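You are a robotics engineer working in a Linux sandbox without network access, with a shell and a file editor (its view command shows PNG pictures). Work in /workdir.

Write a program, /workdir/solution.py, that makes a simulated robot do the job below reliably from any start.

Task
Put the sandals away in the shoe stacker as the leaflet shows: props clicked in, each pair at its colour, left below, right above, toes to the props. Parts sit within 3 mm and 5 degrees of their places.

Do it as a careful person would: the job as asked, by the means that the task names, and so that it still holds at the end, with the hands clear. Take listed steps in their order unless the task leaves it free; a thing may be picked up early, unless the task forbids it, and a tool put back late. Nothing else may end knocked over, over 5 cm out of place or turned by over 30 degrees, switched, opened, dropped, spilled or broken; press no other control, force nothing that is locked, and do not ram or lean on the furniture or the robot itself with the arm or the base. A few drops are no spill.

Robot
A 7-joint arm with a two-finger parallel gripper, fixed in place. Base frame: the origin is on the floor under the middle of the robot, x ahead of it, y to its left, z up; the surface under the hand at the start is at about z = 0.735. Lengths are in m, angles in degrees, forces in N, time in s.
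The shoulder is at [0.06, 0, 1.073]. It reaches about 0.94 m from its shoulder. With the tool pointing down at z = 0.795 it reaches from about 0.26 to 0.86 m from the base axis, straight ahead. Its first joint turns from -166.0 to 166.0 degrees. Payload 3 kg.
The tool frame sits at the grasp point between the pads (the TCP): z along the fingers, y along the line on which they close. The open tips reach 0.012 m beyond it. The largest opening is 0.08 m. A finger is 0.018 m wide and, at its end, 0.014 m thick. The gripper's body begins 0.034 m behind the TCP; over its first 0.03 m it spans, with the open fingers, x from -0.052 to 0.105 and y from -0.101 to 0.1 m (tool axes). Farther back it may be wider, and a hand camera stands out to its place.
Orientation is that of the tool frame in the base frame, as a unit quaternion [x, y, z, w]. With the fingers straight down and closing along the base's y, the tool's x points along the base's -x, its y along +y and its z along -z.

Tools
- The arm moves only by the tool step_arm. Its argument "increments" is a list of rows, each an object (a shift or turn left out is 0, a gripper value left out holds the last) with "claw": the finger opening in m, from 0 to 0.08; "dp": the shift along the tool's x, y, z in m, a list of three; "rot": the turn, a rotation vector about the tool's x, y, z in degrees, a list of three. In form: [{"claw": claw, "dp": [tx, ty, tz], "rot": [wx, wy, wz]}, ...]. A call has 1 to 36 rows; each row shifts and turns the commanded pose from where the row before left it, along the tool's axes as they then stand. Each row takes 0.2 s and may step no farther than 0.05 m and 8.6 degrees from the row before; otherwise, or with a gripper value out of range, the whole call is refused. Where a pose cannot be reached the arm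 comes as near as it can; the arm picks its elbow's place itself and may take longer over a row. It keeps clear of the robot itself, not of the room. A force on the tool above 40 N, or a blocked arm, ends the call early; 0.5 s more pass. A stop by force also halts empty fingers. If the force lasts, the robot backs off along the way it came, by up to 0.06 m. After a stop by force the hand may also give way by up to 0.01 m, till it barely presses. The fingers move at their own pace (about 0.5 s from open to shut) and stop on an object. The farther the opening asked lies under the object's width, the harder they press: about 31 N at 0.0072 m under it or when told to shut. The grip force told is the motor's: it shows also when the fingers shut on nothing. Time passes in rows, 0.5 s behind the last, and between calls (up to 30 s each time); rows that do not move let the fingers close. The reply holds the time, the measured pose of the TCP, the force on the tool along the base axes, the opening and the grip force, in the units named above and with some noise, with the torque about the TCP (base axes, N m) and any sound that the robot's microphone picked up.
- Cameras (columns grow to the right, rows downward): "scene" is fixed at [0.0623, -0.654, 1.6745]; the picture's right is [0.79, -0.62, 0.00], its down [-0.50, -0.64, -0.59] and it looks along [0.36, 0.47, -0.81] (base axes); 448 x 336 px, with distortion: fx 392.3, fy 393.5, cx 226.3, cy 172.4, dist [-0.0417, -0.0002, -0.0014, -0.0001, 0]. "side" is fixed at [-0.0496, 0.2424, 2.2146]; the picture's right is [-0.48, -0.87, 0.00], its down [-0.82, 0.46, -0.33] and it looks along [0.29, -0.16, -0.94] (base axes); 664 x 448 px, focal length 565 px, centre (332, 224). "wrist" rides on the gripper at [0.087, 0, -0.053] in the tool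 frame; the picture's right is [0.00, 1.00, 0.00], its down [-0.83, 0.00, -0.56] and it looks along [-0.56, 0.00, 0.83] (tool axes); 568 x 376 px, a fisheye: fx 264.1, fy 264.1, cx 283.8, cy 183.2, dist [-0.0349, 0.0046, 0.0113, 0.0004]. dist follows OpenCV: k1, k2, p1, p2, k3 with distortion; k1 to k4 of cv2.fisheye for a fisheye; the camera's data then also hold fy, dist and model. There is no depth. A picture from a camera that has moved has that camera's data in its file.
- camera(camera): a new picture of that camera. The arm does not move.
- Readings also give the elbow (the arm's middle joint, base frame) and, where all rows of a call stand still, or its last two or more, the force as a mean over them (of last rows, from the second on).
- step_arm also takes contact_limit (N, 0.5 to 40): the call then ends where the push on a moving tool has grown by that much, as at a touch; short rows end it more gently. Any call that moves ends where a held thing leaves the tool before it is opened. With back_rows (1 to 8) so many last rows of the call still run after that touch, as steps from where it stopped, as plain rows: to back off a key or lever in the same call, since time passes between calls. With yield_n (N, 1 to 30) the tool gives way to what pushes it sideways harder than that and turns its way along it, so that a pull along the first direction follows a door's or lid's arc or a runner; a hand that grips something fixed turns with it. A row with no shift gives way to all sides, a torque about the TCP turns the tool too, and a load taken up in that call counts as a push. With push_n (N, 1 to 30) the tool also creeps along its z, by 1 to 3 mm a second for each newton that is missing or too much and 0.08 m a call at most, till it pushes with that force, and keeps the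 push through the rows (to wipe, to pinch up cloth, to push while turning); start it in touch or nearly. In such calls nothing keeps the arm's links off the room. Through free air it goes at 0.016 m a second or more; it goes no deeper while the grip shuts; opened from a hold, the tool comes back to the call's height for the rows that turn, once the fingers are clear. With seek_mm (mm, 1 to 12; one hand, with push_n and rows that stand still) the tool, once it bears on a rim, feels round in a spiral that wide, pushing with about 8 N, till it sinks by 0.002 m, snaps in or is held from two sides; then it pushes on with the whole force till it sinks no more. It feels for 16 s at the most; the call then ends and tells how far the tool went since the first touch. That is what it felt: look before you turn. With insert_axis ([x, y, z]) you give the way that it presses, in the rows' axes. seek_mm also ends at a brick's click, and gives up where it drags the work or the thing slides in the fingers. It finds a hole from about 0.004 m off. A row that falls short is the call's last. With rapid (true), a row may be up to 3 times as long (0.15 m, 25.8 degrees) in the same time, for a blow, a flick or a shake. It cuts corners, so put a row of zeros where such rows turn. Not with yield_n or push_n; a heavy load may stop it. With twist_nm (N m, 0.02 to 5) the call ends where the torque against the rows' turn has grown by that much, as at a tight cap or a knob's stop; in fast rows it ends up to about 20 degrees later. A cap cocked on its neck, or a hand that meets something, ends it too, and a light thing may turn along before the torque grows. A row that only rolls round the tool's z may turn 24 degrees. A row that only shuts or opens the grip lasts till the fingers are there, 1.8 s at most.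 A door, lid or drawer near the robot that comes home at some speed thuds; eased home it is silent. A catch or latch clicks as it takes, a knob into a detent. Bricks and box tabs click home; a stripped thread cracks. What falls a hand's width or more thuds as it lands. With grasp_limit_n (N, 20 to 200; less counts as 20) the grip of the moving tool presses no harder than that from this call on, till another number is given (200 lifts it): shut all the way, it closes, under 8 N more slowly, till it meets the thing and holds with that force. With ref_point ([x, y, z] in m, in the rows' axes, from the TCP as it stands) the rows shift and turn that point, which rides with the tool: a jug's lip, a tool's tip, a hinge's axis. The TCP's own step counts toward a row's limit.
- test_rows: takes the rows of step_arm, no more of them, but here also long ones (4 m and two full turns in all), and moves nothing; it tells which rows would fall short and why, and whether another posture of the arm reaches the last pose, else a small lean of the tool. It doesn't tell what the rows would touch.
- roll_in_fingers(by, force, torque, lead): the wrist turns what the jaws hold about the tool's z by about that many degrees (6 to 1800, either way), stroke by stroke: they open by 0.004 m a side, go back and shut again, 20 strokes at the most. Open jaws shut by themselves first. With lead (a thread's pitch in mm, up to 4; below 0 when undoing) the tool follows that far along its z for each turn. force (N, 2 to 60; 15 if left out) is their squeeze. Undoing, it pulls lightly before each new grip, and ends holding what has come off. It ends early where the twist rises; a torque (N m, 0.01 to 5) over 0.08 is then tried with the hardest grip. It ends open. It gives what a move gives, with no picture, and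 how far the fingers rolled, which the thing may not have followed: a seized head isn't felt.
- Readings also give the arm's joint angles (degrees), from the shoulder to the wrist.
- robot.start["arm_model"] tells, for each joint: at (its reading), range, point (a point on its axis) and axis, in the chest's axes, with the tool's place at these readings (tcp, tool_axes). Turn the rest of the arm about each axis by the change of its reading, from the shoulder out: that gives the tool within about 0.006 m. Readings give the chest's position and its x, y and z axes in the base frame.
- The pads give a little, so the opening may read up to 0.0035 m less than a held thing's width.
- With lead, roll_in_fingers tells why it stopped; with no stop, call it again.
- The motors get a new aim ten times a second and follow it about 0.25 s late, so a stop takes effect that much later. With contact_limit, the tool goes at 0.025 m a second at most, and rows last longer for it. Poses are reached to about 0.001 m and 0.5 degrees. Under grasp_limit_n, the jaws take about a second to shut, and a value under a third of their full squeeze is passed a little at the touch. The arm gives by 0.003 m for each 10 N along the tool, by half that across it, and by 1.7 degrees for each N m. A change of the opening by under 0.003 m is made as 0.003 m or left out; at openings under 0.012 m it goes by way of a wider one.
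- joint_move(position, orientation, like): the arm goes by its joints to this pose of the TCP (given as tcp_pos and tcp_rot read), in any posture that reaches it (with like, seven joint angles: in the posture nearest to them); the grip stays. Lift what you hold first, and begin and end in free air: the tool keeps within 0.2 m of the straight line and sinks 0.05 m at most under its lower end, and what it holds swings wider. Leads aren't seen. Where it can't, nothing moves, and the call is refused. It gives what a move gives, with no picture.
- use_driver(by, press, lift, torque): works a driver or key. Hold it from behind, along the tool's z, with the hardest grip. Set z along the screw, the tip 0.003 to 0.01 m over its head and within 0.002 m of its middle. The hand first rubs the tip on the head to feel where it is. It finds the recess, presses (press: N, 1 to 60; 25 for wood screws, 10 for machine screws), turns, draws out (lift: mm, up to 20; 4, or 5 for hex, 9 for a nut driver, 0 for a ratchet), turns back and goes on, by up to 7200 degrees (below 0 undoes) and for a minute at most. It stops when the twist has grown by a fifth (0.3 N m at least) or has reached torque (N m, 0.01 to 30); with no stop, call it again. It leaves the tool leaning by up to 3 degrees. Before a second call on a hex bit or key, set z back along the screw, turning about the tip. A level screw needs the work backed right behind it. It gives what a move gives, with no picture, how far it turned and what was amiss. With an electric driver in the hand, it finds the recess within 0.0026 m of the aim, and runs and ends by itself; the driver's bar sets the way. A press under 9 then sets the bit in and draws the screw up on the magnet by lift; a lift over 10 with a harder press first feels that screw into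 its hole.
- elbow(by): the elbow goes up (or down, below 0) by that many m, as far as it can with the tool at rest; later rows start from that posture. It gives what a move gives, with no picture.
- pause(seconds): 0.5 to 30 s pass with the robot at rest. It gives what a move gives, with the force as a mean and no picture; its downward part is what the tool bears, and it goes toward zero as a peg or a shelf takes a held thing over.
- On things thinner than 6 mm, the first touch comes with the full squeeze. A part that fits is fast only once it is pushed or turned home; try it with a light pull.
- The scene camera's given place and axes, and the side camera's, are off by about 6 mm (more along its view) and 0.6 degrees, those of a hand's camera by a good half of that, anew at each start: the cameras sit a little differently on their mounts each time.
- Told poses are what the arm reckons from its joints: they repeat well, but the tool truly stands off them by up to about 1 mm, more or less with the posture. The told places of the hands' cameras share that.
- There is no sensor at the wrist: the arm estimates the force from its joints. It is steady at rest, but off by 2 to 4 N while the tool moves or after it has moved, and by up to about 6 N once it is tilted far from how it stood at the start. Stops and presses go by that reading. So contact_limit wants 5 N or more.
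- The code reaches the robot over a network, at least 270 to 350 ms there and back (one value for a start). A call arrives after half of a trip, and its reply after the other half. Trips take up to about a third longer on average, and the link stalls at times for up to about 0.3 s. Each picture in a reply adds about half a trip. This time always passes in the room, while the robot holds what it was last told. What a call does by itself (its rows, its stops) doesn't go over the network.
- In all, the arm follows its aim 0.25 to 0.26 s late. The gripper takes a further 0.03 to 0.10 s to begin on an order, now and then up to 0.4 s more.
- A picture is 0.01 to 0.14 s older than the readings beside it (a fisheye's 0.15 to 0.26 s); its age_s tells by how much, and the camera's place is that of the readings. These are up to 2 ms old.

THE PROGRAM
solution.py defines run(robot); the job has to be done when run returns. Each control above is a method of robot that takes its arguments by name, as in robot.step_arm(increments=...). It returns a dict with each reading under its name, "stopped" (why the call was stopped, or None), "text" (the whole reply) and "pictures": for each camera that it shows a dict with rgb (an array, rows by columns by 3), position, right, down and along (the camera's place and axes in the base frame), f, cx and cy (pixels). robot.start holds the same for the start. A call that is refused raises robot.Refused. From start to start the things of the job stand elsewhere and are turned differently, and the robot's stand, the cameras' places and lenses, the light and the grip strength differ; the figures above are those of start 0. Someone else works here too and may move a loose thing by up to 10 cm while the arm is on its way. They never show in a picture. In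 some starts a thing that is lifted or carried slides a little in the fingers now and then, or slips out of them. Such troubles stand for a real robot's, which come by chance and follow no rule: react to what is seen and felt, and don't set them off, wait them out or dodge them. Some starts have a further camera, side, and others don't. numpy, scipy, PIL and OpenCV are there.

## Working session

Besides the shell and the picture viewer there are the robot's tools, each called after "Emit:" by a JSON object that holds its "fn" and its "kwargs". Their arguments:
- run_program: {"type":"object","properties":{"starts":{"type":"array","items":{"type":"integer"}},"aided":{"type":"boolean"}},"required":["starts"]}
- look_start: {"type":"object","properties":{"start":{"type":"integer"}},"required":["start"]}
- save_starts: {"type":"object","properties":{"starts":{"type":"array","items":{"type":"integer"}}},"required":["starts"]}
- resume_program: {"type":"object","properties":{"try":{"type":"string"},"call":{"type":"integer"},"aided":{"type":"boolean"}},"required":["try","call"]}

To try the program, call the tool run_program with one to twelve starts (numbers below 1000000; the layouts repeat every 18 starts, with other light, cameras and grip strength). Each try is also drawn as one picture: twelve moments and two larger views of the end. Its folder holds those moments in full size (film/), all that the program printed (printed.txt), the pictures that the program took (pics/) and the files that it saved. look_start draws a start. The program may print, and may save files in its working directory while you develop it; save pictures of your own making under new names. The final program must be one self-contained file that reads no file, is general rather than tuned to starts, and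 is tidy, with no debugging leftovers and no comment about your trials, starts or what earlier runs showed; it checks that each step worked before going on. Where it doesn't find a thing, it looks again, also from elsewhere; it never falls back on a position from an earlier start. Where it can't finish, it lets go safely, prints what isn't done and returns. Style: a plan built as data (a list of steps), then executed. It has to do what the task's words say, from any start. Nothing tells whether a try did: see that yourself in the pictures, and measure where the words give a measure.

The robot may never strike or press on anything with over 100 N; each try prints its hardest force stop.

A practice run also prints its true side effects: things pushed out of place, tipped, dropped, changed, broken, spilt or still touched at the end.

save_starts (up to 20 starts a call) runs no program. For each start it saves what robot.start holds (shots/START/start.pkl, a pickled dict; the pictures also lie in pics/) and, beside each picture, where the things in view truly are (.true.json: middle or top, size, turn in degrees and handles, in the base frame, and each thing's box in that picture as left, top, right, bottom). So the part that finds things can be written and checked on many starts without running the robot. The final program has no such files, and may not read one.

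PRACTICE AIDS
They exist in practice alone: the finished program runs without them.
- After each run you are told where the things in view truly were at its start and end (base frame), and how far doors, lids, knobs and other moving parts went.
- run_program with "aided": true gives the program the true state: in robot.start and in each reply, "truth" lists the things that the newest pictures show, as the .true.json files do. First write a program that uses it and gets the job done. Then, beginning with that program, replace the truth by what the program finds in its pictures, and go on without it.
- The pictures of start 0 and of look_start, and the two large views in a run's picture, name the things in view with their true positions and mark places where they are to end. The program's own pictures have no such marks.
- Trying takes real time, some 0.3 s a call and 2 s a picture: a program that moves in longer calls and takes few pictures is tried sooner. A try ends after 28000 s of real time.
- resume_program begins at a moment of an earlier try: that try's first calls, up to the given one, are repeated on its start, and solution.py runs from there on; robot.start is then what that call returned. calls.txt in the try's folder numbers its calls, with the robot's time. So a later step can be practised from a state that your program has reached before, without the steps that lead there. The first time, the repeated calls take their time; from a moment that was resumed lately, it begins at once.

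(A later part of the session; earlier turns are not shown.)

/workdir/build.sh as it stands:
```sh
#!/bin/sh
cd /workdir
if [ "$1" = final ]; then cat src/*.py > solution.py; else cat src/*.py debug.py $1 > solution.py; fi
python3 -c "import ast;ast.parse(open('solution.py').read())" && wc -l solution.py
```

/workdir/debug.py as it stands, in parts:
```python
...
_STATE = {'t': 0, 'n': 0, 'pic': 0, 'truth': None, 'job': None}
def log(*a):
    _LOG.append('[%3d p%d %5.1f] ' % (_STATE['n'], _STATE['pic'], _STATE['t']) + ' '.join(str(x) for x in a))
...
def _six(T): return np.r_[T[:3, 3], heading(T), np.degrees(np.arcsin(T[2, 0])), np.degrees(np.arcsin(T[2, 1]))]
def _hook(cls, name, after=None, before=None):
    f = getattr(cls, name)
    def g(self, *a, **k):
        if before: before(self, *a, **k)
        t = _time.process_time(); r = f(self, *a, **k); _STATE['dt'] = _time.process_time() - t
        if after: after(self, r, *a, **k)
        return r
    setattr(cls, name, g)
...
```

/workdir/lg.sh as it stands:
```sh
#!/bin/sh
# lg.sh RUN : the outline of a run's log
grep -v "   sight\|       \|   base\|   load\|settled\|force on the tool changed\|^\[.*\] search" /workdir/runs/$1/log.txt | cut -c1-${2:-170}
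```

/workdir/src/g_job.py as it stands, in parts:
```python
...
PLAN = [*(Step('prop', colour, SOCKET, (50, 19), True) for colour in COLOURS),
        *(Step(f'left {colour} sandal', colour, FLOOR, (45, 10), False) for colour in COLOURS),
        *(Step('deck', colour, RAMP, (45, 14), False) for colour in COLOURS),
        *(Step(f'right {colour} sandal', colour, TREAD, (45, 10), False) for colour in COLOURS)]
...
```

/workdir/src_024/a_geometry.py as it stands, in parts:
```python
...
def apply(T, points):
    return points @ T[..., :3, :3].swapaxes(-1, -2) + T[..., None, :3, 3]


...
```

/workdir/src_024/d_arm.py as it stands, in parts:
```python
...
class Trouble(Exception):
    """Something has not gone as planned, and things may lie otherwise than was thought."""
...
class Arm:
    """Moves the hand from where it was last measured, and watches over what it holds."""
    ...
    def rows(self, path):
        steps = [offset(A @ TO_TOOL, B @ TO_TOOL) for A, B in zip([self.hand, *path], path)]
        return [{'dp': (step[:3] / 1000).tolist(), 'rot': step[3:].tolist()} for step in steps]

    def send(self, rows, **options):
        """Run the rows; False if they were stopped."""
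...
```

```bash
cd /workdir && for r in 182 189 195 198; do echo == $r; grep "drawn in" runs/025_start$r/log.txt | cut -c1-170; ./lg.sh 025_start$r 165 | sed -n '/STEP deck/,/STEP right/p' | grep -v "lined up\|lowered\|INSPECT\|STEP\|SURVEY\|REGROUP\|set down"; done
```

```text
== 182
[ 53 p15 108.2]  drawn in [-139.3 -136.6   -2.6    0.2   -0.2    0. ] left to turn -0 [ -9.   6. -16. 160.  -8.  25. -17.]
[ 76 p19 145.5]  drawn in [-137.4  212.1   -2.6    0.4   -0.3   -0. ] left to turn -0 [ 19.   7.  13. 156.  10.  28.  23.]
[ 98 p23 182.5]  drawn in [-139.6 -211.4   -3.3   -0.5   -0.3   -0. ] left to turn 1 [-30.   7.  -5. 160.   2.  13. -38.]
[230 p52 426.2]  approach deck [-179.1   40.1  -14.5  -90.     0.1    0.3] grip [-65.    0.   14.8  -0.  -12.    0. ] lean 12 66 strain 15.5
[238 p53 462.3]  picked [-0.1  0.   0.1  0.  -0.  -0. ] w 57.3 f 26.6 [ 26.  16.   5. 161. 102.   9.  18.]
[256 p57 485.4]  approach deck [  0.6 216.3 -14.5   0.   -0.    0.3] grip [ -88.   -0.   17. -180.  -23.    0.] lean 23 74 strain 4.8
[259 p58 496.4] FLIP deck [ -17.8 -224.2  -14.2   -1.9   -0.    -0.1]
[264 p58 505.5]  picked [ 0.5  0.8  0.6  0.2 -0.2  0. ] w 56.9 f 26.5 [  21.   23.    4.  143. -121.   12.  -36.]
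[264 p58 505.5]  setting down deck arc
[265 p58 505.5]    test: (row 19: joint 2, 7 at its end (1 is at the shoulder); short by 0.022 m and 9.0 degrees; a
[280 p59 549.8] TROUBLE <run_path>.Trouble: flipped on purpose [ 379.8 -230.8  903.2   -1.8   76.1   -0.1] w 70.2
[316 p70 609.7] TILTED stacker deck 177 [ -10.  -224.9  -10.1] 88.0 [0.731, 0.764]
[316 p70 609.7] TILTED stacker deck 177 [-10.2 300.1 -10.1] 86.0 [0.731, 0.764]
[316 p70 609.7] stopover deck (array([  88.,    0.,   -8., -180.,   23.,    0.]), array([ -1.2, 275.4, -14.8, 148.1,  -0. ,   0.1])) 22.6s
[316 p70 609.7]  approach deck [ -9.1 300.4   0.7 175.9  -3.4  -0.3] grip [  88.    0.   -8. -180.   23.    0.] lean 26 74 strain 2.6
[324 p71 655.2]  picked [-0.8  1.5  0.6  0.2 -0.2  0.4] w 56.9 f 26.8 [13. 47. 15. 96.  2. 61. 27.]
[324 p71 655.2]  setting down deck arc
[332 p71 679.6]    >> step_arm ['stopped in row 2: the held thing left the tool; the commanded pose is now the measured one'] F [-1.2, 0.9, -0.5]
[333 p71 681.4] TROUBLE <run_path>.Trouble: it slipped out of the fingers [443.7 299.3 841.2 -32.1  55.7  -0.1] w 0.0
[372 p82 748.3] TILTED stacker deck 177 [  -9.9 -224.9  -10.1] 88.0 [0.731, 0.764]
[372 p82 748.3]  approach deck [ 27.8 299.   -6.1 129.9   4.2  -0.1] grip [-15.    0.   14.8  -0.  -12.    0. ] lean 8 74 strain 0.1
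[380 p83 786.1] TROUBLE <run_path>.Trouble: the fingers missed the deck [535.2 278.5 765.5 129.7  -8.2   0.1] w 0.0
[406 p91 827.4] TILTED stacker deck 177 [ -10.1 -224.8  -10.1] 88.0 [0.731, 0.764]
[406 p91 827.4]  approach deck [-20.4 261.6 -14.6 148.2  -0.1  -0.4] grip [-15.    0.   14.8  -0.  -12.    0. ] lean 12 74 strain 0.8
[414 p92 859.7]  picked [-0.3  0.5  0.6  0.1 -0.1  0.1] w 56.9 f 27.2 [ 21.  29.   5. 135. -51.  16. -74.]
[424 p95 876.5] NO FLIP
[424 p95 876.5] stopover deck (array([-88.,   0.,   2., 180., -23.,   0.]), array([  39.3, -301.5,  -14.1,   88.1,   -0.1,    0. ])) 15.6s
[424 p95 876.5]  approach deck [  -8.7 -225.4    0.4  177.6   -3.2    0.2] grip [-88.   0.   2. 180. -23.   0.] lean 20 74 strain 3.4
[432 p96 907.8]  picked [ 0.5 -0.  -0.6  0.   0.3 -0.1] w 57.3 f 26.9 [   8.   28.  -33.  145.  110.   22. -125.]
[432 p96 907.8]  setting down deck arc
[445 p97 940.3]  approach deck [  40.7 -304.9  -14.2   88.1   -0.3   -0. ] grip [-15.    0.   14.8  -0.  -12.    0. ] lean 12 74 strain 0.2
[453 p98 957.4]  picked [ 0.3  0.3 -0.4  0.2  0.  -0. ] w 57.3 f 27.0 [ -25.   36.   -9.  122.  -18.   17. -103.]
== 189
[ 38 p10  83.9]  drawn in [-139.4 -135.2   -2.7    0.4   -0.3   -0.3] left to turn -0 [ 59.  14. -18. 152.  14.  16. -17.]
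[ 60 p14 122.5]  drawn in [-139.5  211.7   -3.2    0.3   -0.6   -0.2] left to turn -0 [ 93.  22. -11. 134.  12.  25.  27.]
[ 81 p18 160.1]  drawn in [-138.8 -211.2   -2.9    0.3   -0.2   -0.1] left to turn -0 [ 65.  16. -32. 148.  26.  20. -36.]
[210 p48 389.3]  approach deck [-182.7   61.5  -14.6   88.9   -0.    -0.7] grip [-15.    0.   13.2  -0.    0.    0. ] lean 1 74 strain 6.4
[218 p49 424.5]  picked [-1.  -0.3  0.1  0.  -0.   0.2] w 57.1 f 43.2 [ 57.  21.   4. 154. -17.   5. -56.]
[228 p52 441.3]  approach deck [ -0.7 216.7 -14.5   0.2   0.    0.3] grip [-88.  -0.  17.   0.  23.  -0.] lean 23 74 strain 3.7
[231 p53 448.2] FLIP deck [-170.6  274.7  -14.4   90.3    0.     0. ]
[236 p53 457.5]  picked [ 0.2  0.1  0.6  0.1 -0.2  0.1] w 57.0 f 42.7 [104.  38. -29. 131. -37.  -5.  76.]
[236 p53 457.5]  setting down deck arc
[249 p54 485.7] TROUBLE <run_path>.Trouble: flipped on purpose [152.6 457.6 946.3 -44.5 -71.9   0.3] w 69.9
[283 p65 540.1] TILTED stacker deck 177 [-165.9  269.    -9.2] -133.0 [0.731, 0.764]
[283 p65 540.1] TILTED stacker deck 177 [-179.6 -196.3   -9.2] 41.0 [0.731, 0.764]
[283 p65 540.1] stopover deck (array([  88.,    0.,   -8., -180.,   23.,    0.]), array([-170.2,  250. ,  -14.4,   90.2,    0. ,    0. ])) 11.1s
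[283 p65 540.1]  approach deck [-165.5  271.     0.3  -88.    -3.2    0.2] grip [  88.    0.   -8. -180.   23.    0.] lean 26 74 strain 2.6
[291 p66 586.1]  picked [ 0.   0.4  0.2 -0.3  0.1 -0. ] w 57.1 f 42.7 [ 94.  45.   5.  98. -23.  60. -23.]
[291 p66 586.1]  setting down deck arc
[304 p67 621.5]  approach deck [-170.8  228.9  -15.    88.8   -0.1    0.1] grip [-15.    0.   14.8  -0.  -12.    0. ] lean 12 74 strain 1.6
[312 p68 640.8]  picked [-0.3  0.3  0.1  0.  -0.2  0.1] w 57.1 f 43.0 [ 84.  29.   0. 132. -19.  29. -32.]
[323 p71 658.0] NO FLIP
[323 p71 658.0] stopover deck (array([  88.,    0.,   -8., -180.,   23.,    0.]), array([-169.9,  200.1,  -14.4,   90.2,    0. ,    0. ])) 11.5s
[323 p71 658.0]  approach deck [-179.2 -197.    -0.1   86.3   -3.2    0.6] grip [  88.    0.   -8. -180.   23.    0.] lean 26 74 strain 2.6
[331 p72 686.7]  picked [ 0.1  0.5  0.1  0.3 -0.1  0.1] w 57.1 f 43.0 [ 41.  28. -28. 137.  55.  46.  15.]
[331 p72 686.7]  setting down deck arc
[332 p72 686.7]    test: (row 16: the arm would meet the robot's body; short by 0.05 m and 15.0 degrees; another po
[333 p72 686.7]    test: (row 12: joint 2, 7 at its end (1 is at the shoulder); short by 0.005 m and 5.0 degrees; a
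[336 p72 695.2]    test: (row 12: the arm would meet the robot's body; short by 0.004 m and 2.0 degrees; another po
[337 p72 695.2]    test: (row 5: the arm would meet the robot's body; short by 0.002 m and 4.0 degrees; another pos
[337 p72 695.2] TROUBLE <run_path>.OutOfReach: there is no clear way within reach [ 350.8  394.8 1080.4  -60.8    0.     0. ] w 57.1
[337 p72 695.2]  setting down deck 
[373 p82 757.6] TILTED stacker deck 177 [-168.8   72.9   -9.2] -135.0 [0.731, 0.764]
[373 p82 757.6] stopover deck (array([ 67.1,  -0. ,  -2.4, 180. ,  22.5,  -0. ]), array([-189.6,   74.7,    0.6,  -89.7,   -3. ,   -0. ])) 2.7s
[373 p82 757.6]  approach deck [-169.    74.1   -0.3  -89.9   -3.1   -0.2] grip [ 67.1  -0.   -2.4 180.   22.5  -0. ] lean 26 65.6 strain 17.9
[381 p83 779.5]  picked [-0.  -0.3  1.2 -0.1  0.1  0.2] w 57.1 f 42.5 [ 73.  28.   6. 132. -38.  42. -22.]
[381 p83 779.5]  setting down deck 
[391 p85 791.9] stopover deck (array([-88.,   0.,  -8.,  -0.,  23.,   0.]), array([-189. ,  -75.3,  -14.5,   90.3,    0. ,    0. ])) 32.8s
[391 p85 791.9]  approach deck [-189.3   74.4    0.5  -89.7   -3.1   -0.2] grip [-88.   0.  -8.  -0.  23.   0.] lean 20 74 strain 3.7
[399 p86 839.4]  picked [ 0.9  1.1  0.7 -0.1 -0.1 -0.1] w 56.9 f 42.7 [ 56.  17.   1. 152.  70.  20.  34.]
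[399 p86 839.4]  setting down deck arc
[407 p86 868.6]    >> step_arm ['stopped in row 2: the held thing left the tool; the commanded pose is now the measured one'] F [2.8, 2.6, 2.4]
[408 p86 870.5] TROUBLE <run_path>.Trouble: it slipped out of the fingers [354.6 221.8 840.8 135.1  55.3   0.2] w 0.0
[447 p97 938.5] stopover deck (array([-107.8,   -1.6,   25.8,  -90. ,  -11.3,    0. ]), array([-188.9,  -75.4,  -14.5,   90.2,    0. ,    0. ])) 34.9s
[447 p97 938.5]  approach deck [-177.6  -55.6  -14.3   94.9   -0.    -0.5] grip [-107.8   -1.6   25.8  -90.   -11.3    0. ] lean 11 23.6 strain 6.0
[455 p98 981.8]  picked [ 1.   0.2 -0.3  0.3 -0.1  0.2] w 5.1 f 43.2 [ 41.  19.  -6. 148.  -1.  24. -14.]
[455 p98 981.8]  setting down deck 
[465 p100 993.6]  approach deck [-189.6  -75.3  -14.4   90.4    0.     0. ] grip [-15.    0.   13.2  -0.    0.    0. ] lean 0 74 strain 1.1
[473 p101 1009.1]  picked [-0.2  0.1  1.1 -0.2 -0.1 -0. ] w 57.1 f 42.3 [ 43.  19.   0. 159.  -2.   1. -89.]
== 195
[ 38 p10  77.4]  drawn in [-138.5 -133.3   -2.6    0.4    0.    -0.1] left to turn -0 [ 33.  20. -33. 145.  31.  21. -28.]
[ 60 p14 115.3]  drawn in [-139.9  210.7   -2.2    0.1   -0.8   -0.5] left to turn -0 [ 66.  29. -30. 127.  27.  31.  15.]
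[ 81 p18 152.4]  drawn in [-138.6 -208.3   -3.6    0.5   -0.8   -0.2] left to turn -1 [ 35.  24. -44. 142.  39.  26. -42.]
[238 p51 504.6]  approach deck [-179.4   41.4  -14.4  -89.7   -0.1    0.8] grip [-15.    0.   13.2  -0.    0.    0. ] lean 1 66 strain 9.2
[246 p52 540.0] TROUBLE <run_path>.Trouble: the fingers met something at the deck [466.4 146.8 776.2 -89.8   0.4   0.1] w 66.4
[271 p60 579.7] TILTED stacker deck 177 [-84.5 272.6  -9.7] 50.0 [0.731, 0.764]
[271 p60 579.7]  approach deck [-191.3  -57.4  -15.   -90.2    0.     0.8] grip [-15.    0.   13.2  -0.    0.    0. ] lean 1 74 strain 2.7
[279 p61 610.8]  picked [ 0.   0.3  0.5  0.  -0.1  0. ] w 57.0 f 41.8 [ 16.  21.  -5. 153.  16.   6.  86.]
[291 p64 629.4] NO FLIP
[291 p64 629.4] stopover deck (array([-88.,   0.,   2., 180., -23.,   0.]), array([-131.3,  301.4,  -14.5,  120.4,    0. ,    0. ])) 14.7s
[291 p64 629.4]  approach deck [-85.5 271.6   0.4 140.4  -3.1  -0.3] grip [-88.   0.   2. 180. -23.   0.] lean 20 74 strain 1.5
[299 p65 661.0]  picked [ 0.1 -0.2  0.3 -0.2 -0.3 -0.4] w 57.5 f 42.2 [ 65.  41. -18. 113. -18.  29. 107.]
[299 p65 661.0]  setting down deck arc
[311 p66 690.4]  approach deck [-134.7  302.8  -14.8  120.3   -0.3    0. ] grip [-15.    0.   13.2  -0.    0.    0. ] lean 0 74 strain 0.2
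[319 p67 708.0]  picked [-0.2 -0.4  0.7  0.1 -0.1  0. ] w 57.0 f 41.8 [ 43.  39.  -3. 114.   4.  27. -83.]
[329 p70 723.3] NO FLIP
[329 p70 723.3]  approach deck [   1.1 -214.   -14.9    0.3   -0.    -0. ] grip [-15.    0.   14.8 180.  -12.   -0. ] lean 12 74 strain 2.3
[337 p71 742.6]  picked [-0.   0.1 -0.3  0.   0.2 -0. ] w 57.0 f 41.6 [ -21.   37.    7.  125.   -7.    7. -188.]
== 198
[ 38 p10  76.9]  drawn in [-139.2 -135.5   -3.8   -0.    -0.3    1.1] left to turn 0 [ 28.   9. -49. 160.   7.  26. -28.]
[ 59 p14 113.6]  drawn in [-139.   213.2   -2.8    0.5    0.1   -0.1] left to turn -0 [ 60.   8. -25. 155.  21.  29.  15.]
[ 85 p18 166.4]  drawn in [-139.5 -207.4   -3.2    0.4   -0.8    0.4] left to turn -0 [ -8.   8. -25. 160.  14.  14. -46.]
[259 p57 459.5]  approach deck [-178.9   40.6  -15.2  -90.    -0.1    0. ] grip [-65.    0.   14.8  -0.  -12.    0. ] lean 12 66 strain 16.6
[269 p58 501.4]  picked [-0.   0.3  0.5 -0.1 -0.   0.1] w 57.4 f 29.1 [ 29.  15.   2. 161. 102.  10.  19.]
[281 p61 519.0]  approach deck [   0.8 -215.7  -15.    -0.    -0.    -0.2] grip [-88.  -0.  17.   0.  23.  -0.] lean 23 74 strain 4.7
[284 p62 526.5] FLIP deck [  51.1 -299.5  -14.6   89.9    0.     0. ]
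[289 p62 535.8]  picked [ 0.   0.1 -0.6 -0.3  0.1 -0.2] w 57.4 f 29.0 [  27.   36.  -50.  146.  116.   35. -125.]
[289 p62 535.8]  setting down deck arc
[305 p64 574.5] TROUBLE <run_path>.Trouble: the deck is not where it was [ 547.8 -288.9  907.6  -90.2   -0.1    0.2] w 69.6
[339 p75 627.2] TILTED stacker deck 177 [-76.3 305.8 -10.3] 179.0 [0.731, 0.764]
[339 p75 627.2] TILTED stacker deck 177 [  52.  -288.1  -10.3] 180.0 [0.731, 0.764]
[342 p76 651.5]  approach left blue sandal [ -0.9 -98.2   0.9   1.2  -0.6   0. ] grip [-21.    2.2  15.1   0.   12.    0. ] lean 11 56 strain 7.2
[350 p77 664.5]  picked [ 0.4 -0.7  0.5  0.1  0.2 -0.1] w 34.0 f 13.5 [-22.  22.  14. 151.  42.  -5. -53.]
[366 p81 683.6]  approach left blue sandal [ -1.7 -98.7   0.9   0.5  -0.5  -0. ] grip [-21.    2.2  15.1   0.   12.    0. ] lean 12 56 strain 7.4
[374 p82 696.1]  picked [ 0.3 -0.4  1.2  0.2 -0.1 -0.3] w 35.0 f 16.1 [-21.  22.  15. 150.  52.  -5. -60.]
[386 p85 711.1] stopover deck (array([-88.,   0.,   2.,  -0.,  34.,   0.]), array([-167.9,  226. ,  -14.5,  -90.1,   -0. ,   -0. ])) 17.5s
[386 p85 711.1]  approach deck [-73.6 304.8   0.2 -91.2  -3.1   0.2] grip [-88.   0.   2.  -0.  34.   0.] lean 31 74 strain 1.0
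[394 p86 746.3]  picked [-0.7  0.  -0.1 -0.2  0.3 -0.1] w 57.4 f 29.2 [ 16.  22.  12. 145.  94.  22.  26.]
[394 p86 746.3]  setting down deck arc
[406 p87 776.2]  approach deck [-167.2  222.7  -14.3  -90.5    0.3    0.2] grip [-15.    0.   15.9  -0.  -25.    0. ] lean 25 74 strain 0.6
[416 p88 798.4]  picked [ 0.6  0.6  0.6  0.1  0.  -0.2] w 57.4 f 28.6 [  9.  22.  31. 150. 118.  10.  10.]
[426 p91 813.5] NO FLIP
[426 p91 813.5] stopover deck (array([-88.,   0.,   2.,  -0.,  34.,   0.]), array([  51.1, -299. ,  -14.6,   90. ,    0. ,    0. ])) 21.5s
[426 p91 813.5]  approach deck [  52.1 -288.6    0.7  -90.3   -3.2    0.5] grip [-88.   0.   2.  -0.  34.   0.] lean 31 74 strain 1.0
[434 p92 851.6]  picked [-0.7 -0.1 -0.2 -0.1 -0.1  0.1] w 57.4 f 29.0 [-45.  50.   2.  88.  23.  65.  32.]
[434 p92 851.6]  setting down deck arc
[447 p93 888.5]  approach deck [  52.3 -303.2  -15.2   89.7   -0.1    0. ] grip [-15.    0.   14.8  -0.  -12.    0. ] lean 12 74 strain 1.2
[455 p94 902.2]  picked [ 0.1  0.5 -0.7  0.1 -0.2 -0.3] w 57.4 f 29.1 [  -7.   40.  -23.  120.   13.   17. -126.]
```

```bash
cd /workdir && grep "^\[37[2-9] \|^\[380 " runs/025_start182/log.txt | grep -i "deck\|TROUBLE" | tail -9 | cut -c1-200; grep "^\[24[0-6] " runs/025_start195/log.txt | cut -c1-200
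```

```text
[372 p82 748.3]    sight deck share 0.82 n 1123 merit 0.87 moved [-0.2  0.1  0.  -0.   0.1  0. ] 
[372 p82 748.3]       deck (array([ 2.5, -0.1, 44.1,  0.1, 12.5, -0.1]), 'seated', 'err [ 0.4 -0.2  1.3] yaw 0.1 tilt 12.5/13')
[372 p82 748.3]       deck (array([  -8. , -225.2,    0.4,  177.7,   -3.2,   -0. ]), '', 'err [-1.3  0.3  0.1] yaw -0.4 tilt 176.8/177')
[372 p82 748.3]       deck (array([ 27.8, 299. ,  -6.1, 129.9,   4.2,  -0.1]), '', 'err [-1.  -0.1  0.4] yaw -0.2 tilt 4.2/4')
[372 p82 748.3] TILTED stacker deck 177 [  -9.9 -224.9  -10.1] 88.0 [0.731, 0.764]
[372 p82 748.3] STEP deck red
[372 p82 748.3]  approach deck [ 27.8 299.   -6.1 129.9   4.2  -0.1] grip [-15.    0.   14.8  -0.  -12.    0. ] lean 8 74 strain 0.1
[375 p83 777.3]    sight deck share 0.95 n 268 merit 0.89 moved [-0.4 -0.7  0.1 -0.  -0.   0. ] err [-1.4 -0.7  0.4] yaw -0.2 tilt 4.2/4
[380 p83 786.1] TROUBLE <run_path>.Trouble: the fingers missed the deck [535.2 278.5 765.5 129.7  -8.2   0.1] w 0.0
[241 p52 531.9]    sight deck share 0.99 n 264 merit 0.99 moved [ 0.3 -0.1 -0.2 -0.6 -0.2 -0.1] err [ 0.2 -1.3  0.4] yaw -0.0 tilt 0.3/0
[245 p52 538.7]    >> step_arm ['stopped in row 9: the force on the tool changed by as much as was asked; the commanded pose now lies on the ro'] F [-0.1, -0.4, -0.2]
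[246 p52 540.0]    >> step_arm ['stopped in row 3: the force on the tool changed by as much as was asked; the commanded pose now lies on the ro'] F [-1.4, -0.3, 3.5]
[246 p52 540.0] TROUBLE <run_path>.Trouble: the fingers met something at the deck [466.4 146.8 776.2 -89.8   0.4   0.1] w 66.4
```

```bash
cd /workdir && cat > stress_props.py <<'EOF'

# ======== development only: drops props on purpose, to exercise the recovery
MOST_MISHAPS = 12
del PLAN[3:]
_follow = Arm.follow
def _drop_follow(self, path):
    if 'rng' not in _STATE:
        _STATE['rng'] = np.random.default_rng(int(self.robot.start['pictures']['wrist']['rgb'].sum())); _STATE['dropped'] = set()
    rng, job = _STATE['rng'], _STATE['job']
    if self.holding and len(path) >= 9 and id(job.held) not in _STATE['dropped'] and (path[-1][2, 3] - self.hand[2, 3] > 20 or rng.random() < 0.15):
        k = int(rng.integers(2, min(9, len(path)))); rows = self.rows(path)[:k + 2]; rows[k]['claw'] = 0.08; _STATE['dropped'].add(id(job.held))
        log('DROP', job.held.kind.name, 'row', k, 'of', len(path), _six(inv(job.scene.base) @ path[k] @ job.load))
        self.holding = False; self.send(rows); self.holding = True
        raise Trouble('it slipped out of the fingers')
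    return _follow(self, path)
Arm.follow = _drop_follow
def _tilts(h, *a):
    seen = {}
    for v in _STATE.pop('truths', []):
        for t in v: seen[t['name'], tuple(np.round(t['centre'], 2))] = t
    for t in seen.values():
        if t['tilt'] > 3 and 'prop' in t['name']: log('TILTED', t['name'], t['tilt'], apply(inv(h.scene.base), np.array([t['centre']]) * 1000)[0], t['yaw'], t['foot_top_z'])
_hook(Handler, 'look', lambda h, v: _STATE.setdefault('truths', []).append(_STATE['truth'] or []))
_hook(Handler, 'survey', _tilts, lambda h: _STATE.pop('truths', None))
EOF
./build.sh stress_props.py
```

```text
1723 solution.py
```

Emit:
{"fn": "run_program", "kwargs": {"starts": [199,200,202,203,204,205,209,215], "aided": true}}

```text
start 199: the program ran to its end; ended at 655 s after 321 calls; force stops 0; side effects: none; picture: runs/026_start199/film.png
truly, at the start (base frame, m): red beach sandal middle [0.715, 0.174, 0.763], turned -51.0 degrees; stacker deck middle [0.204, 0.569, 0.753], turned -45.0 degrees; red beach sandal middle [0.025, 0.684, 0.763], turned 120.0 degrees; yellow beach sandal middle [-0.013, 0.553, 0.763], turned -47.0 degrees; stacker deck middle [0.202, 0.317, 0.753], turned -135.0 degrees; yellow beach sandal middle [0.493, 0.046, 0.763], turned 133.0 degrees; blue beach sandal middle [0.22, 0.709, 0.763], turned -126.0 degrees; stacker deck middle [0.51, 0.264, 0.753], turned -45.0 degrees; blue beach sandal middle [0.575, 0.128, 0.763], turned 136.0 degrees; deck prop middle [0.08, 0.439, 0.78], turned 45.0 degrees; deck prop middle [0.325, 0.194, 0.78], turned 45.0 degrees; deck prop middle [0.378, 0.141, 0.78], turned 45.0 degrees; stacker base middle [0.357, 0.416, 0.763], turned -45.0 degrees; grey work board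 middle [0.322, 0.381, 0.739], turned -45.0 degrees
truly, at the end (base frame, m): red beach sandal middle [0.715, 0.174, 0.763], turned -51.0 degrees; stacker deck middle [0.204, 0.569, 0.753], turned -45.0 degrees; red beach sandal middle [0.025, 0.684, 0.763], turned 120.0 degrees; yellow beach sandal middle [-0.013, 0.553, 0.763], turned -47.0 degrees; stacker deck middle [0.202, 0.317, 0.753], turned -135.0 degrees; yellow beach sandal middle [0.493, 0.046, 0.763], turned 133.0 degrees; blue beach sandal middle [0.22, 0.709, 0.763], turned -126.0 degrees; stacker deck middle [0.51, 0.264, 0.753], turned -45.0 degrees; blue beach sandal middle [0.575, 0.128, 0.763], turned 136.0 degrees; deck prop middle [0.356, 0.559, 0.795], turned 135.0 degrees; deck prop middle [0.427, 0.488, 0.795], turned 135.0 degrees; deck prop middle [0.498, 0.418, 0.795], turned 134.0 degrees; stacker base middle [0.357, 0.417, 0.763], turned -45.0 degrees; grey work board middle [0.322, 0.381, 0.739], turned -45.0 degrees
Looking again: it slipped out of the fingers
Looking again: it slipped out of the fingers
Looking again: it slipped out of the fingers
calls 321 pics 74 time 654.2

start 200: the program ran to its end; ended at 610 s after 315 calls; force stops 0; side effects: none; picture: runs/026_start200/film.png
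truly, at the start (base frame, m): red beach sandal middle [0.594, -0.42, 0.763], turned -84.0 degrees; stacker deck middle [0.497, 0.208, 0.753], turned -90.0 degrees; red beach sandal middle [0.447, 0.425, 0.763], turned 117.0 degrees; yellow beach sandal middle [0.29, 0.342, 0.763], turned -78.0 degrees; stacker deck middle [0.317, 0.032, 0.753], turned 180.0 degrees; yellow beach sandal middle [0.323, -0.385, 0.763], turned 65.0 degrees; blue beach sandal middle [0.562, 0.35, 0.763], turned -88.0 degrees; stacker deck middle [0.497, -0.224, 0.753], turned -90.0 degrees; blue beach sandal middle [0.447, -0.366, 0.763], turned 91.0 degrees; deck prop middle [0.317, 0.204, 0.78], turned 0.0 degrees; deck prop middle [0.317, -0.143, 0.78], turned 0.0 degrees; deck prop middle [0.317, -0.218, 0.78], turned 0.0 degrees; stacker leaflet middle [0.74, 0.02, 0.868], turned -92.0 degrees; stacker base middle [0.497, -0.008, 0.763], turned -90.0 degrees; grey work board middle [0.447, -0.008, 0.739], turned -90.0 degrees
truly, at the end (base frame, m): red beach sandal middle [0.594, -0.42, 0.763], turned -84.0 degrees; stacker deck middle [0.497, 0.208, 0.753], turned -90.0 degrees; red beach sandal middle [0.447, 0.425, 0.763], turned 117.0 degrees; yellow beach sandal middle [0.29, 0.342, 0.763], turned -78.0 degrees; stacker deck middle [0.317, 0.032, 0.753], turned 180.0 degrees; yellow beach sandal middle [0.323, -0.385, 0.763], turned 65.0 degrees; blue beach sandal middle [0.562, 0.35, 0.763], turned -88.0 degrees; stacker deck middle [0.497, -0.224, 0.753], turned -90.0 degrees; blue beach sandal middle [0.447, -0.366, 0.763], turned 91.0 degrees; deck prop middle [0.597, 0.092, 0.795], turned 90.0 degrees; deck prop middle [0.597, -0.008, 0.795], turned 90.0 degrees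; deck prop middle [0.597, -0.108, 0.795], turned -90.0 degrees; stacker base middle [0.497, -0.008, 0.763], turned -90.0 degrees; grey work board middle [0.447, -0.008, 0.739], turned -90.0 degrees
Looking again: it slipped out of the fingers
Looking again: it slipped out of the fingers
Looking again: it slipped out of the fingers
calls 315 pics 76 time 609.4

start 202: the program ran to its end; ended at 523 s after 275 calls; force stops 0; side effects: none; picture: runs/026_start202/film.png
truly, at the start (base frame, m): red beach sandal middle [0.732, 0.302, 0.763], turned -136.0 degrees; stacker deck middle [0.275, 0.64, 0.753], turned -45.0 degrees; red beach sandal middle [0.139, 0.705, 0.763], turned -42.0 degrees; yellow beach sandal middle [-0.013, 0.672, 0.763], turned -1.0 degrees; stacker deck middle [0.272, 0.388, 0.753], turned -135.0 degrees; yellow beach sandal middle [0.608, 0.078, 0.763], turned 158.0 degrees; blue beach sandal middle [0.22, 0.786, 0.763], turned -43.0 degrees; stacker deck middle [0.581, 0.334, 0.753], turned -45.0 degrees; blue beach sandal middle [0.645, 0.199, 0.763], turned 136.0 degrees; deck prop middle [0.151, 0.51, 0.78], turned 45.0 degrees; deck prop middle [0.396, 0.264, 0.78], turned 45.0 degrees; deck prop middle [0.449, 0.211, 0.78], turned 45.0 degrees; stacker base middle [0.428, 0.487, 0.763], turned -45.0 degrees; grey work board middle [0.392, 0.452, 0.739], turned -45.0 degrees
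truly, at the end (base frame, m): red beach sandal middle [0.732, 0.302, 0.763], turned -136.0 degrees; stacker deck middle [0.275, 0.64, 0.753], turned -45.0 degrees; red beach sandal middle [0.139, 0.705, 0.763], turned -42.0 degrees; yellow beach sandal middle [-0.013, 0.672, 0.763], turned -1.0 degrees; stacker deck middle [0.272, 0.388, 0.753], turned -135.0 degrees; yellow beach sandal middle [0.608, 0.078, 0.763], turned 158.0 degrees; blue beach sandal middle [0.22, 0.786, 0.763], turned -43.0 degrees; stacker deck middle [0.581, 0.334, 0.753], turned -45.0 degrees; blue beach sandal middle [0.645, 0.199, 0.763], turned 136.0 degrees; deck prop middle [0.43, 0.628, 0.795], turned -46.0 degrees; deck prop middle [0.5, 0.557, 0.795], turned -46.0 degrees; deck prop middle [0.57, 0.486, 0.795], turned -46.0 degrees; stacker base middle [0.429, 0.486, 0.763], turned -45.0 degrees; grey work board middle [0.392, 0.452, 0.739], turned -45.0 degrees
Looking again: it slipped out of the fingers
Looking again: it slipped out of the fingers
Looking again: it slipped out of the fingers
calls 275 pics 68 time 522.7

start 203: the program ran to its end; ended at 501 s after 259 calls; force stops 0; side effects: none; picture: runs/026_start203/film.png
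truly, at the start (base frame, m): red beach sandal middle [0.62, -0.324, 0.763], turned -99.0 degrees; stacker deck middle [0.547, 0.258, 0.753], turned -90.0 degrees; red beach sandal middle [0.486, 0.37, 0.763], turned 32.0 degrees; yellow beach sandal middle [0.34, 0.462, 0.763], turned 96.0 degrees; stacker deck middle [0.366, 0.098, 0.753], turned 5.0 degrees; yellow beach sandal middle [0.398, -0.35, 0.763], turned 82.0 degrees; blue beach sandal middle [0.627, 0.381, 0.763], turned 90.0 degrees; stacker deck middle [0.547, -0.174, 0.753], turned -90.0 degrees; blue beach sandal middle [0.497, -0.316, 0.763], turned 91.0 degrees; deck prop middle [0.367, 0.254, 0.78], turned 0.0 degrees; deck prop middle [0.367, -0.093, 0.78], turned 0.0 degrees; deck prop middle [0.367, -0.168, 0.78], turned 0.0 degrees; stacker base middle [0.547, 0.042, 0.763], turned -90.0 degrees; grey work board middle [0.497, 0.042, 0.739], turned -90.0 degrees; stacker leaflet middle [0.837, 0.057, 0.868], turned -79.0 degrees
truly, at the end (base frame, m): red beach sandal middle [0.62, -0.324, 0.763], turned -99.0 degrees; stacker deck middle [0.547, 0.258, 0.753], turned -90.0 degrees; red beach sandal middle [0.486, 0.37, 0.763], turned 32.0 degrees; yellow beach sandal middle [0.34, 0.462, 0.763], turned 96.0 degrees; stacker deck middle [0.366, 0.098, 0.753], turned 5.0 degrees; yellow beach sandal middle [0.398, -0.35, 0.763], turned 82.0 degrees; blue beach sandal middle [0.627, 0.381, 0.763], turned 90.0 degrees; stacker deck middle [0.547, -0.174, 0.753], turned -90.0 degrees; blue beach sandal middle [0.497, -0.316, 0.763], turned 91.0 degrees; deck prop middle [0.65, 0.136, 0.795], turned 89.0 degrees; deck prop middle [0.648, 0.036, 0.795], turned -91.0 degrees; deck prop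 middle [0.646, -0.064, 0.795], turned 89.0 degrees; stacker base middle [0.548, 0.038, 0.763], turned -91.0 degrees; grey work board middle [0.497, 0.042, 0.739], turned -90.0 degrees
Looking again: it slipped out of the fingers
Looking again: it slipped out of the fingers
Looking again: it slipped out of the fingers
calls 259 pics 65 time 500.1

start 204: the program ran to its end; ended at 1036 s after 444 calls; force stops 0; side effects: none; picture: runs/026_start204/film.png
truly, at the start (base frame, m): red beach sandal middle [0.612, -0.342, 0.763], turned 57.0 degrees; stacker deck middle [0.547, 0.308, 0.753], turned -90.0 degrees; red beach sandal middle [0.515, 0.503, 0.763], turned -88.0 degrees; yellow beach sandal middle [0.369, 0.432, 0.763], turned 85.0 degrees; stacker deck middle [0.367, 0.132, 0.753], turned -180.0 degrees; yellow beach sandal middle [0.364, -0.303, 0.763], turned -144.0 degrees; blue beach sandal middle [0.612, 0.45, 0.763], turned -88.0 degrees; stacker deck middle [0.547, -0.124, 0.753], turned -90.0 degrees; blue beach sandal middle [0.497, -0.266, 0.763], turned 91.0 degrees; deck prop middle [0.367, 0.304, 0.78], turned 0.0 degrees; deck prop middle [0.367, -0.043, 0.78], turned 0.0 degrees; deck prop middle [0.367, -0.118, 0.78], turned 0.0 degrees; stacker base middle [0.547, 0.092, 0.763], turned -90.0 degrees; grey work board middle [0.497, 0.092, 0.739], turned -90.0 degrees; stacker leaflet middle [0.832, 0.075, 0.868], turned -84.0 degrees
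truly, at the end (base frame, m): red beach sandal middle [0.612, -0.342, 0.763], turned 57.0 degrees; stacker deck middle [0.547, 0.308, 0.753], turned -90.0 degrees; red beach sandal middle [0.515, 0.503, 0.763], turned -88.0 degrees; yellow beach sandal middle [0.369, 0.432, 0.763], turned 85.0 degrees; stacker deck middle [0.367, 0.132, 0.753], turned -180.0 degrees; yellow beach sandal middle [0.364, -0.303, 0.763], turned -144.0 degrees; blue beach sandal middle [0.612, 0.45, 0.763], turned -88.0 degrees; stacker deck middle [0.547, -0.124, 0.753], turned -90.0 degrees; blue beach sandal middle [0.497, -0.266, 0.763], turned 91.0 degrees; deck prop middle [0.647, 0.192, 0.795], turned 90.0 degrees; deck prop middle [0.693, 0.126, 0.76], turned -75.0 degrees; deck prop middle [0.647, 0.092, 0.795], turned 90.0 degrees
Looking again: it slipped out of the fingers
Looking again: it slipped out of the fingers
Looking again: it slipped out of the fingers
Looking again: it slipped out of the fingers
Looking again: no prop is to be seen
Looking again: no prop is to be seen
Not done: the prop in the blue bay
calls 444 pics 120 time 1035.8

start 205: the program ran to its end; ended at 588 s after 299 calls; force stops 0; side effects: none; picture: runs/026_start205/film.png
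truly, at the start (base frame, m): red beach sandal middle [0.612, -0.266, 0.763], turned 94.0 degrees; stacker deck middle [0.547, 0.308, 0.753], turned -90.0 degrees; red beach sandal middle [0.503, 0.527, 0.763], turned 101.0 degrees; yellow beach sandal middle [0.39, 0.533, 0.763], turned 81.0 degrees; stacker deck middle [0.371, 0.158, 0.753], turned -7.0 degrees; yellow beach sandal middle [0.382, -0.266, 0.763], turned 88.0 degrees; blue beach sandal middle [0.612, 0.45, 0.763], turned -88.0 degrees; stacker deck middle [0.547, -0.124, 0.753], turned -90.0 degrees; blue beach sandal middle [0.497, -0.266, 0.763], turned 91.0 degrees; deck prop middle [0.367, 0.304, 0.78], turned 0.0 degrees; deck prop middle [0.367, -0.043, 0.78], turned 0.0 degrees; deck prop middle [0.367, -0.118, 0.78], turned 0.0 degrees; stacker base middle [0.547, 0.092, 0.763], turned -90.0 degrees; grey work board middle [0.497, 0.092, 0.739], turned -90.0 degrees
truly, at the end (base frame, m): red beach sandal middle [0.612, -0.266, 0.763], turned 94.0 degrees; stacker deck middle [0.547, 0.308, 0.753], turned -90.0 degrees; red beach sandal middle [0.503, 0.527, 0.763], turned 101.0 degrees; yellow beach sandal middle [0.39, 0.533, 0.763], turned 81.0 degrees; stacker deck middle [0.371, 0.158, 0.753], turned -7.0 degrees; yellow beach sandal middle [0.382, -0.266, 0.763], turned 88.0 degrees; blue beach sandal middle [0.612, 0.45, 0.763], turned -88.0 degrees; stacker deck middle [0.547, -0.124, 0.753], turned -90.0 degrees; blue beach sandal middle [0.497, -0.266, 0.763], turned 91.0 degrees; deck prop middle [0.648, 0.189, 0.795], turned 89.0 degrees; deck prop middle [0.647, 0.089, 0.795], turned -91.0 degrees; deck prop middle [0.646, -0.011, 0.795], turned 89.0 degrees; stacker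 base middle [0.547, 0.09, 0.763], turned -90.0 degrees; grey work board middle [0.497, 0.092, 0.739], turned -90.0 degrees
Looking again: it slipped out of the fingers
Looking again: it slipped out of the fingers
Looking again: it slipped out of the fingers
calls 299 pics 71 time 587.6

start 209: the program ran to its end; ended at 736 s after 366 calls; force stops 0; side effects: none; picture: runs/026_start209/film.png
truly, at the start (base frame, m): red beach sandal middle [0.645, -0.393, 0.763], turned -175.0 degrees; stacker deck middle [0.547, 0.258, 0.753], turned -90.0 degrees; red beach sandal middle [0.497, 0.4, 0.763], turned -87.0 degrees; yellow beach sandal middle [0.366, 0.429, 0.763], turned -48.0 degrees; stacker deck middle [0.367, 0.082, 0.753], turned -180.0 degrees; yellow beach sandal middle [0.362, -0.326, 0.763], turned 89.0 degrees; blue beach sandal middle [0.735, 0.381, 0.759], turned 155.0 degrees; stacker deck middle [0.547, -0.174, 0.753], turned -90.0 degrees; blue beach sandal middle [0.497, -0.316, 0.763], turned 91.0 degrees; deck prop middle [0.367, 0.254, 0.78], turned 0.0 degrees; deck prop middle [0.367, -0.093, 0.78], turned 0.0 degrees; deck prop middle [0.367, -0.168, 0.78], turned 0.0 degrees
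truly, at the end (base frame, m): red beach sandal middle [0.645, -0.393, 0.763], turned -175.0 degrees; stacker deck middle [0.547, 0.258, 0.753], turned -90.0 degrees; red beach sandal middle [0.497, 0.401, 0.763], turned -87.0 degrees; yellow beach sandal middle [0.366, 0.429, 0.763], turned -48.0 degrees; stacker deck middle [0.367, 0.082, 0.753], turned -180.0 degrees; yellow beach sandal middle [0.362, -0.326, 0.763], turned 89.0 degrees; blue beach sandal middle [0.735, 0.381, 0.759], turned 155.0 degrees; stacker deck middle [0.547, -0.174, 0.753], turned -90.0 degrees; blue beach sandal middle [0.497, -0.316, 0.763], turned 91.0 degrees; deck prop middle [0.647, 0.145, 0.795], turned 90.0 degrees; deck prop middle [0.648, 0.045, 0.795], turned -90.0 degrees; deck prop middle [0.649, -0.055, 0.795], turned -90.0 degrees; stacker base middle [0.548, 0.044, 0.763], turned -90.0 degrees; grey work board middle [0.497, 0.042, 0.739], turned -90.0 degrees
Looking again: it slipped out of the fingers
Looking again: it slipped out of the fingers
Looking again: it slipped out of the fingers
Looking again: it slipped out of the fingers
calls 366 pics 86 time 734.9

start 215: the program ran to its end; ended at 497 s after 261 calls; force stops 0; side effects: none; picture: runs/026_start215/film.png
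truly, at the start (base frame, m): red beach sandal middle [0.78, 0.165, 0.763], turned 123.0 degrees; stacker deck middle [0.275, 0.569, 0.753], turned -45.0 degrees; red beach sandal middle [0.151, 0.647, 0.763], turned -96.0 degrees; yellow beach sandal middle [0.012, 0.57, 0.763], turned -23.0 degrees; stacker deck middle [0.272, 0.317, 0.753], turned -135.0 degrees; yellow beach sandal middle [0.564, 0.024, 0.763], turned 168.0 degrees; blue beach sandal middle [0.299, 0.773, 0.76], turned -168.0 degrees; stacker deck middle [0.581, 0.264, 0.753], turned -45.0 degrees; blue beach sandal middle [0.645, 0.128, 0.763], turned 136.0 degrees; deck prop middle [0.151, 0.439, 0.78], turned 45.0 degrees; deck prop middle [0.396, 0.194, 0.78], turned 45.0 degrees; deck prop middle [0.449, 0.141, 0.78], turned 45.0 degrees
truly, at the end (base frame, m): red beach sandal middle [0.78, 0.165, 0.763], turned 123.0 degrees; stacker deck middle [0.275, 0.569, 0.753], turned -45.0 degrees; red beach sandal middle [0.151, 0.647, 0.763], turned -96.0 degrees; yellow beach sandal middle [0.012, 0.57, 0.763], turned -23.0 degrees; stacker deck middle [0.272, 0.317, 0.753], turned -135.0 degrees; yellow beach sandal middle [0.564, 0.024, 0.763], turned 168.0 degrees; blue beach sandal middle [0.299, 0.773, 0.76], turned -168.0 degrees; stacker deck middle [0.581, 0.264, 0.753], turned -45.0 degrees; blue beach sandal middle [0.645, 0.128, 0.763], turned 136.0 degrees; deck prop middle [0.431, 0.556, 0.795], turned 135.0 degrees; deck prop middle [0.501, 0.485, 0.795], turned -46.0 degrees; deck prop middle [0.571, 0.414, 0.795], turned 135.0 degrees; stacker base middle [0.43, 0.415, 0.763], turned -45.0 degrees; grey work board middle [0.393, 0.381, 0.739], turned -45.0 degrees
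Looking again: it slipped out of the fingers
Looking again: it slipped out of the fingers
Looking again: it slipped out of the fingers
calls 261 pics 65 time 496.6
```

```bash
cd /workdir && for r in 199 200 202 203 204 205 209 215; do echo == $r; grep "DROP\|TILTED" runs/026_start$r/log.txt | cut -c1-130 | sed 's/^\[[^]]*\]//; s/deck prop//' | awk '{printf "%s |", $0} END {print ""}' | sed 's/  */ /g'; done; ./lg.sh 026_start204 170 | tail -32; cp runs/026_start204/cases.pkl cases/026_start204.pkl
```

```text
== 199
 DROP prop row 2 of 17 [-138.3 -133. 49.6 0.1 -0.1 0.2] | DROP prop row 2 of 15 [-138.2 211.7 51.1 0.4 -0.6 0.1] | TILTED 90 [-212.9 238.4 -7. ] -42.0 [0.743, 0.759] | DROP prop row 6 of 15 [ -60.5 -171.9 51.2 0.2 -0.5 0.1] | TILTED 115 [-126.7 -193.3 8. ] -46.0 [0.743, 0.789] |
== 200
 DROP prop row 4 of 17 [-138.5 -135. 66.9 -0.3 -0. 0.2] | DROP prop row 5 of 15 [-85.6 186.5 50.9 0.1 -0.4 0.1] | TILTED 90 [-46.9 199.8 1.8] -90.0 [0.752, 0.768] | DROP prop row 8 of 14 [-156.1 -211.3 -2.7 34.7 -0.8 -0. ] |
== 202
 DROP prop row 8 of 14 [-154.7 -135.6 -2.6 -34.8 -0.3 0. ] | DROP prop row 3 of 15 [-138.8 213.9 51.1 0.3 0. -0.1] | DROP prop row 6 of 15 [ -58.6 -173.1 51.2 -0.3 -0.3 0.1] | TILTED 103 [ -83.6 -254.9 28.1] -45.0 [0.743, 0.828] |
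== 203
 DROP prop row 4 of 17 [-139.2 -136.1 67.2 -0.4 -0.1 -0. ] | DROP prop row 8 of 15 [ -7. 149.9 51.4 0.1 0. -0.2] | DROP prop row 8 of 15 [ -4.1 -148.3 51.5 -0.2 -0.2 -0.3] | TILTED 25 [ -32. -177.4 30.2] 89.0 [0.739, 0.837] |
== 204
 DROP prop row 3 of 17 [-136.9 -136. 67.2 0.3 0.6 -0.1] | TILTED 122 [144.2 28.4 4.1] -63.0 [0.735, 0.789] | DROP prop row 8 of 14 [-154.2 -209.2 -3. -34.6 -0. -0.2] | TILTED 122 [144.2 28.4 4.1] -63.0 [0.735, 0.789] | DROP prop row 5 of 15 [-84.2 186.4 51.2 -0. -0.1 -0.1] | TILTED 119 [148.1 33.4 2.1] -75.0 [0.735, 0.785] | TILTED 99 [ -75.8 -209.6 10.1] 69.0 [0.752, 0.783] | TILTED 119 [148. 33.3 2.1] -75.0 [0.735, 0.785] |
== 205
 DROP prop row 3 of 14 [-169.6 -134.9 -3.3 69.1 0.2 -0.3] | DROP prop row 6 of 15 [-59.4 174.4 50.9 0.1 0.2 -0.3] | TILTED 90 [-22.8 183.9 4.7] -95.0 [0.752, 0.774] | DROP prop row 5 of 15 [ -83.7 -184.2 50.7 -0. 0. 0. ] | TILTED 90 [ -31.6 -218.1 1.7] 54.0 [0.752, 0.768] |
== 209
 DROP prop row 2 of 17 [-139.1 -135.4 49.8 -0.2 -0.2 -0.2] | DROP prop row 4 of 15 [-113.2 200.4 51.1 0.2 -0.3 -0. ] | TILTED 90 [-34. 271.7 15.1] 109.0 [0.752, 0.793] | TILTED 90 [ 51.4 323.2 -6.9] 0.0 [0.743, 0.759] | DROP prop row 5 of 15 [ -88.3 -185.5 51.2 0.1 -0.3 -0.2] | TILTED 31 [-108.5 -167.7 38.1] -91.0 [0.745, 0.846] |
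== 215
 DROP prop row 4 of 17 [-139.3 -134.3 67. -0.1 0. -0.3] | DROP prop row 3 of 15 [-139.9 211.6 51. 0.5 -0.6 -0.3] | DROP prop row 8 of 15 [ -5. -148.2 50.9 -0. -0.1 -0. ] | TILTED 24 [ -22.9 -178.9 29.9] 136.0 [0.739, 0.836] |
[250 p68 568.4] STEP prop red
[250 p68 568.4]  approach prop [-178.4  211.4  -14.1  -90.5   -0.     0.2] grip [ 0.  0. 58. -0.  0.  0.] lean 0 80 strain 0.2
[258 p69 583.2]  picked [-1.3 -0.1 -0.3  0.3 -0.1  0.2] w 69.3 f 33.7 [ 34.  15.   9. 149.  -9.  16. -39.]
[260 p69 587.2]  drawn in [-137.1  211.1   -2.3   -0.1   -0.1   -0.1] left to turn 0 [ 49.  16.  -7. 144.   6.  20.  36.]
[261 p69 587.2] DROP prop row 5 of 15 [-84.2 186.4  51.2  -0.   -0.1  -0.1]
[262 p69 589.8] TROUBLE <run_path>.Trouble: it slipped out of the fingers [485.5 267.2 866.7  -0.1  -0.1   0.1] w 80.0
[266 p69 596.4] SURVEY
[275 p72 610.4] REGROUP [ 31.9 -27.7 -62.2 161.6 -40.3  39.6 -64.1]
[276 p72 614.6]    >> step_arm ['heard: thud'] F [-2.2, 2.5, -1.0]
[343 p94 758.8] TILTED deck prop 119 [148.1  33.4   2.1] -75.0 [0.735, 0.785]
[343 p94 758.8] TILTED deck prop 99 [ -75.8 -209.6   10.1] 69.0 [0.752, 0.783]
[343 p94 758.8] STEP prop red
[343 p94 758.8] stopover prop (array([ -2. ,   0. ,  57.4, 180. , -78.8,   0. ]), array([-169.1, -174.9,  -14.5,   60. ,   -0. ,    0. ])) 5.8s
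[343 p94 758.8]  approach prop [-112.1 -196.    16.5  159.1   80.1    3.4] grip [ -2.    0.   57.4 180.  -78.8   0. ] lean 21 80 strain 7.5
[351 p95 804.9]  picked [ 0.5  0.4 -0.4  0.2  0.3  0.1] w 69.6 f 34.0 [ -34.   28.   17.  132.  -15.   42. -163.]
[351 p95 804.9]  setting down prop 
[363 p97 834.7]  set down
[363 p97 834.7] STEP prop red
[363 p97 834.7]  approach prop [-169.7 -174.8  -14.2   60.3    0.5    0.2] grip [  0.   0.  58.  -0. -12.   0.] lean 12 80 strain 0.6
[372 p98 854.7]  picked [-0.2  0.5  1.2  0.  -0.2  0.1] w 69.6 f 33.9 [-19.   5.   3. 163. -41.  19. -37.]
[374 p98 857.9]  drawn in [-140.5 -174.5   -3.1    0.2   -0.7    0.1] left to turn -0 [-18.   7.   5. 156.  -7.  30.  -7.]
[379 p100 866.0]  lined up [-4.3 -0.3 18.3 -0.1  0.1  0.2] [  2.  37.  17. 102.  -8.  55.  22.]
[381 p100 872.5]    >> step_arm ['heard: snap'] F [-5.6, -0.9, 26.6]
[381 p100 872.5]  click True True [ 0.3  0.2  0.1 -0.  -0.2 -0.4]
[385 p101 877.5]  INSPECT prop red True [ 0. -0.  0.  0.  0.  0.]
[385 p101 877.5] STEP prop blue
[385 p101 877.5] TROUBLE <run_path>.Stuck: no prop is to be seen [637.2 191.1 886.2  -0.3 -12.2   0.3] w 75.7
[386 p101 879.6] SURVEY
[443 p120 1004.2] TILTED deck prop 119 [148.   33.3   2.1] -75.0 [0.735, 0.785]
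[443 p120 1004.2] STEP prop blue
[443 p120 1004.2] TROUBLE <run_path>.Stuck: no prop is to be seen [484.9 493.2 997.6  69.8 -21.9   0.1] w 75.7
[444 p120 1035.8] END cpu 2025
```

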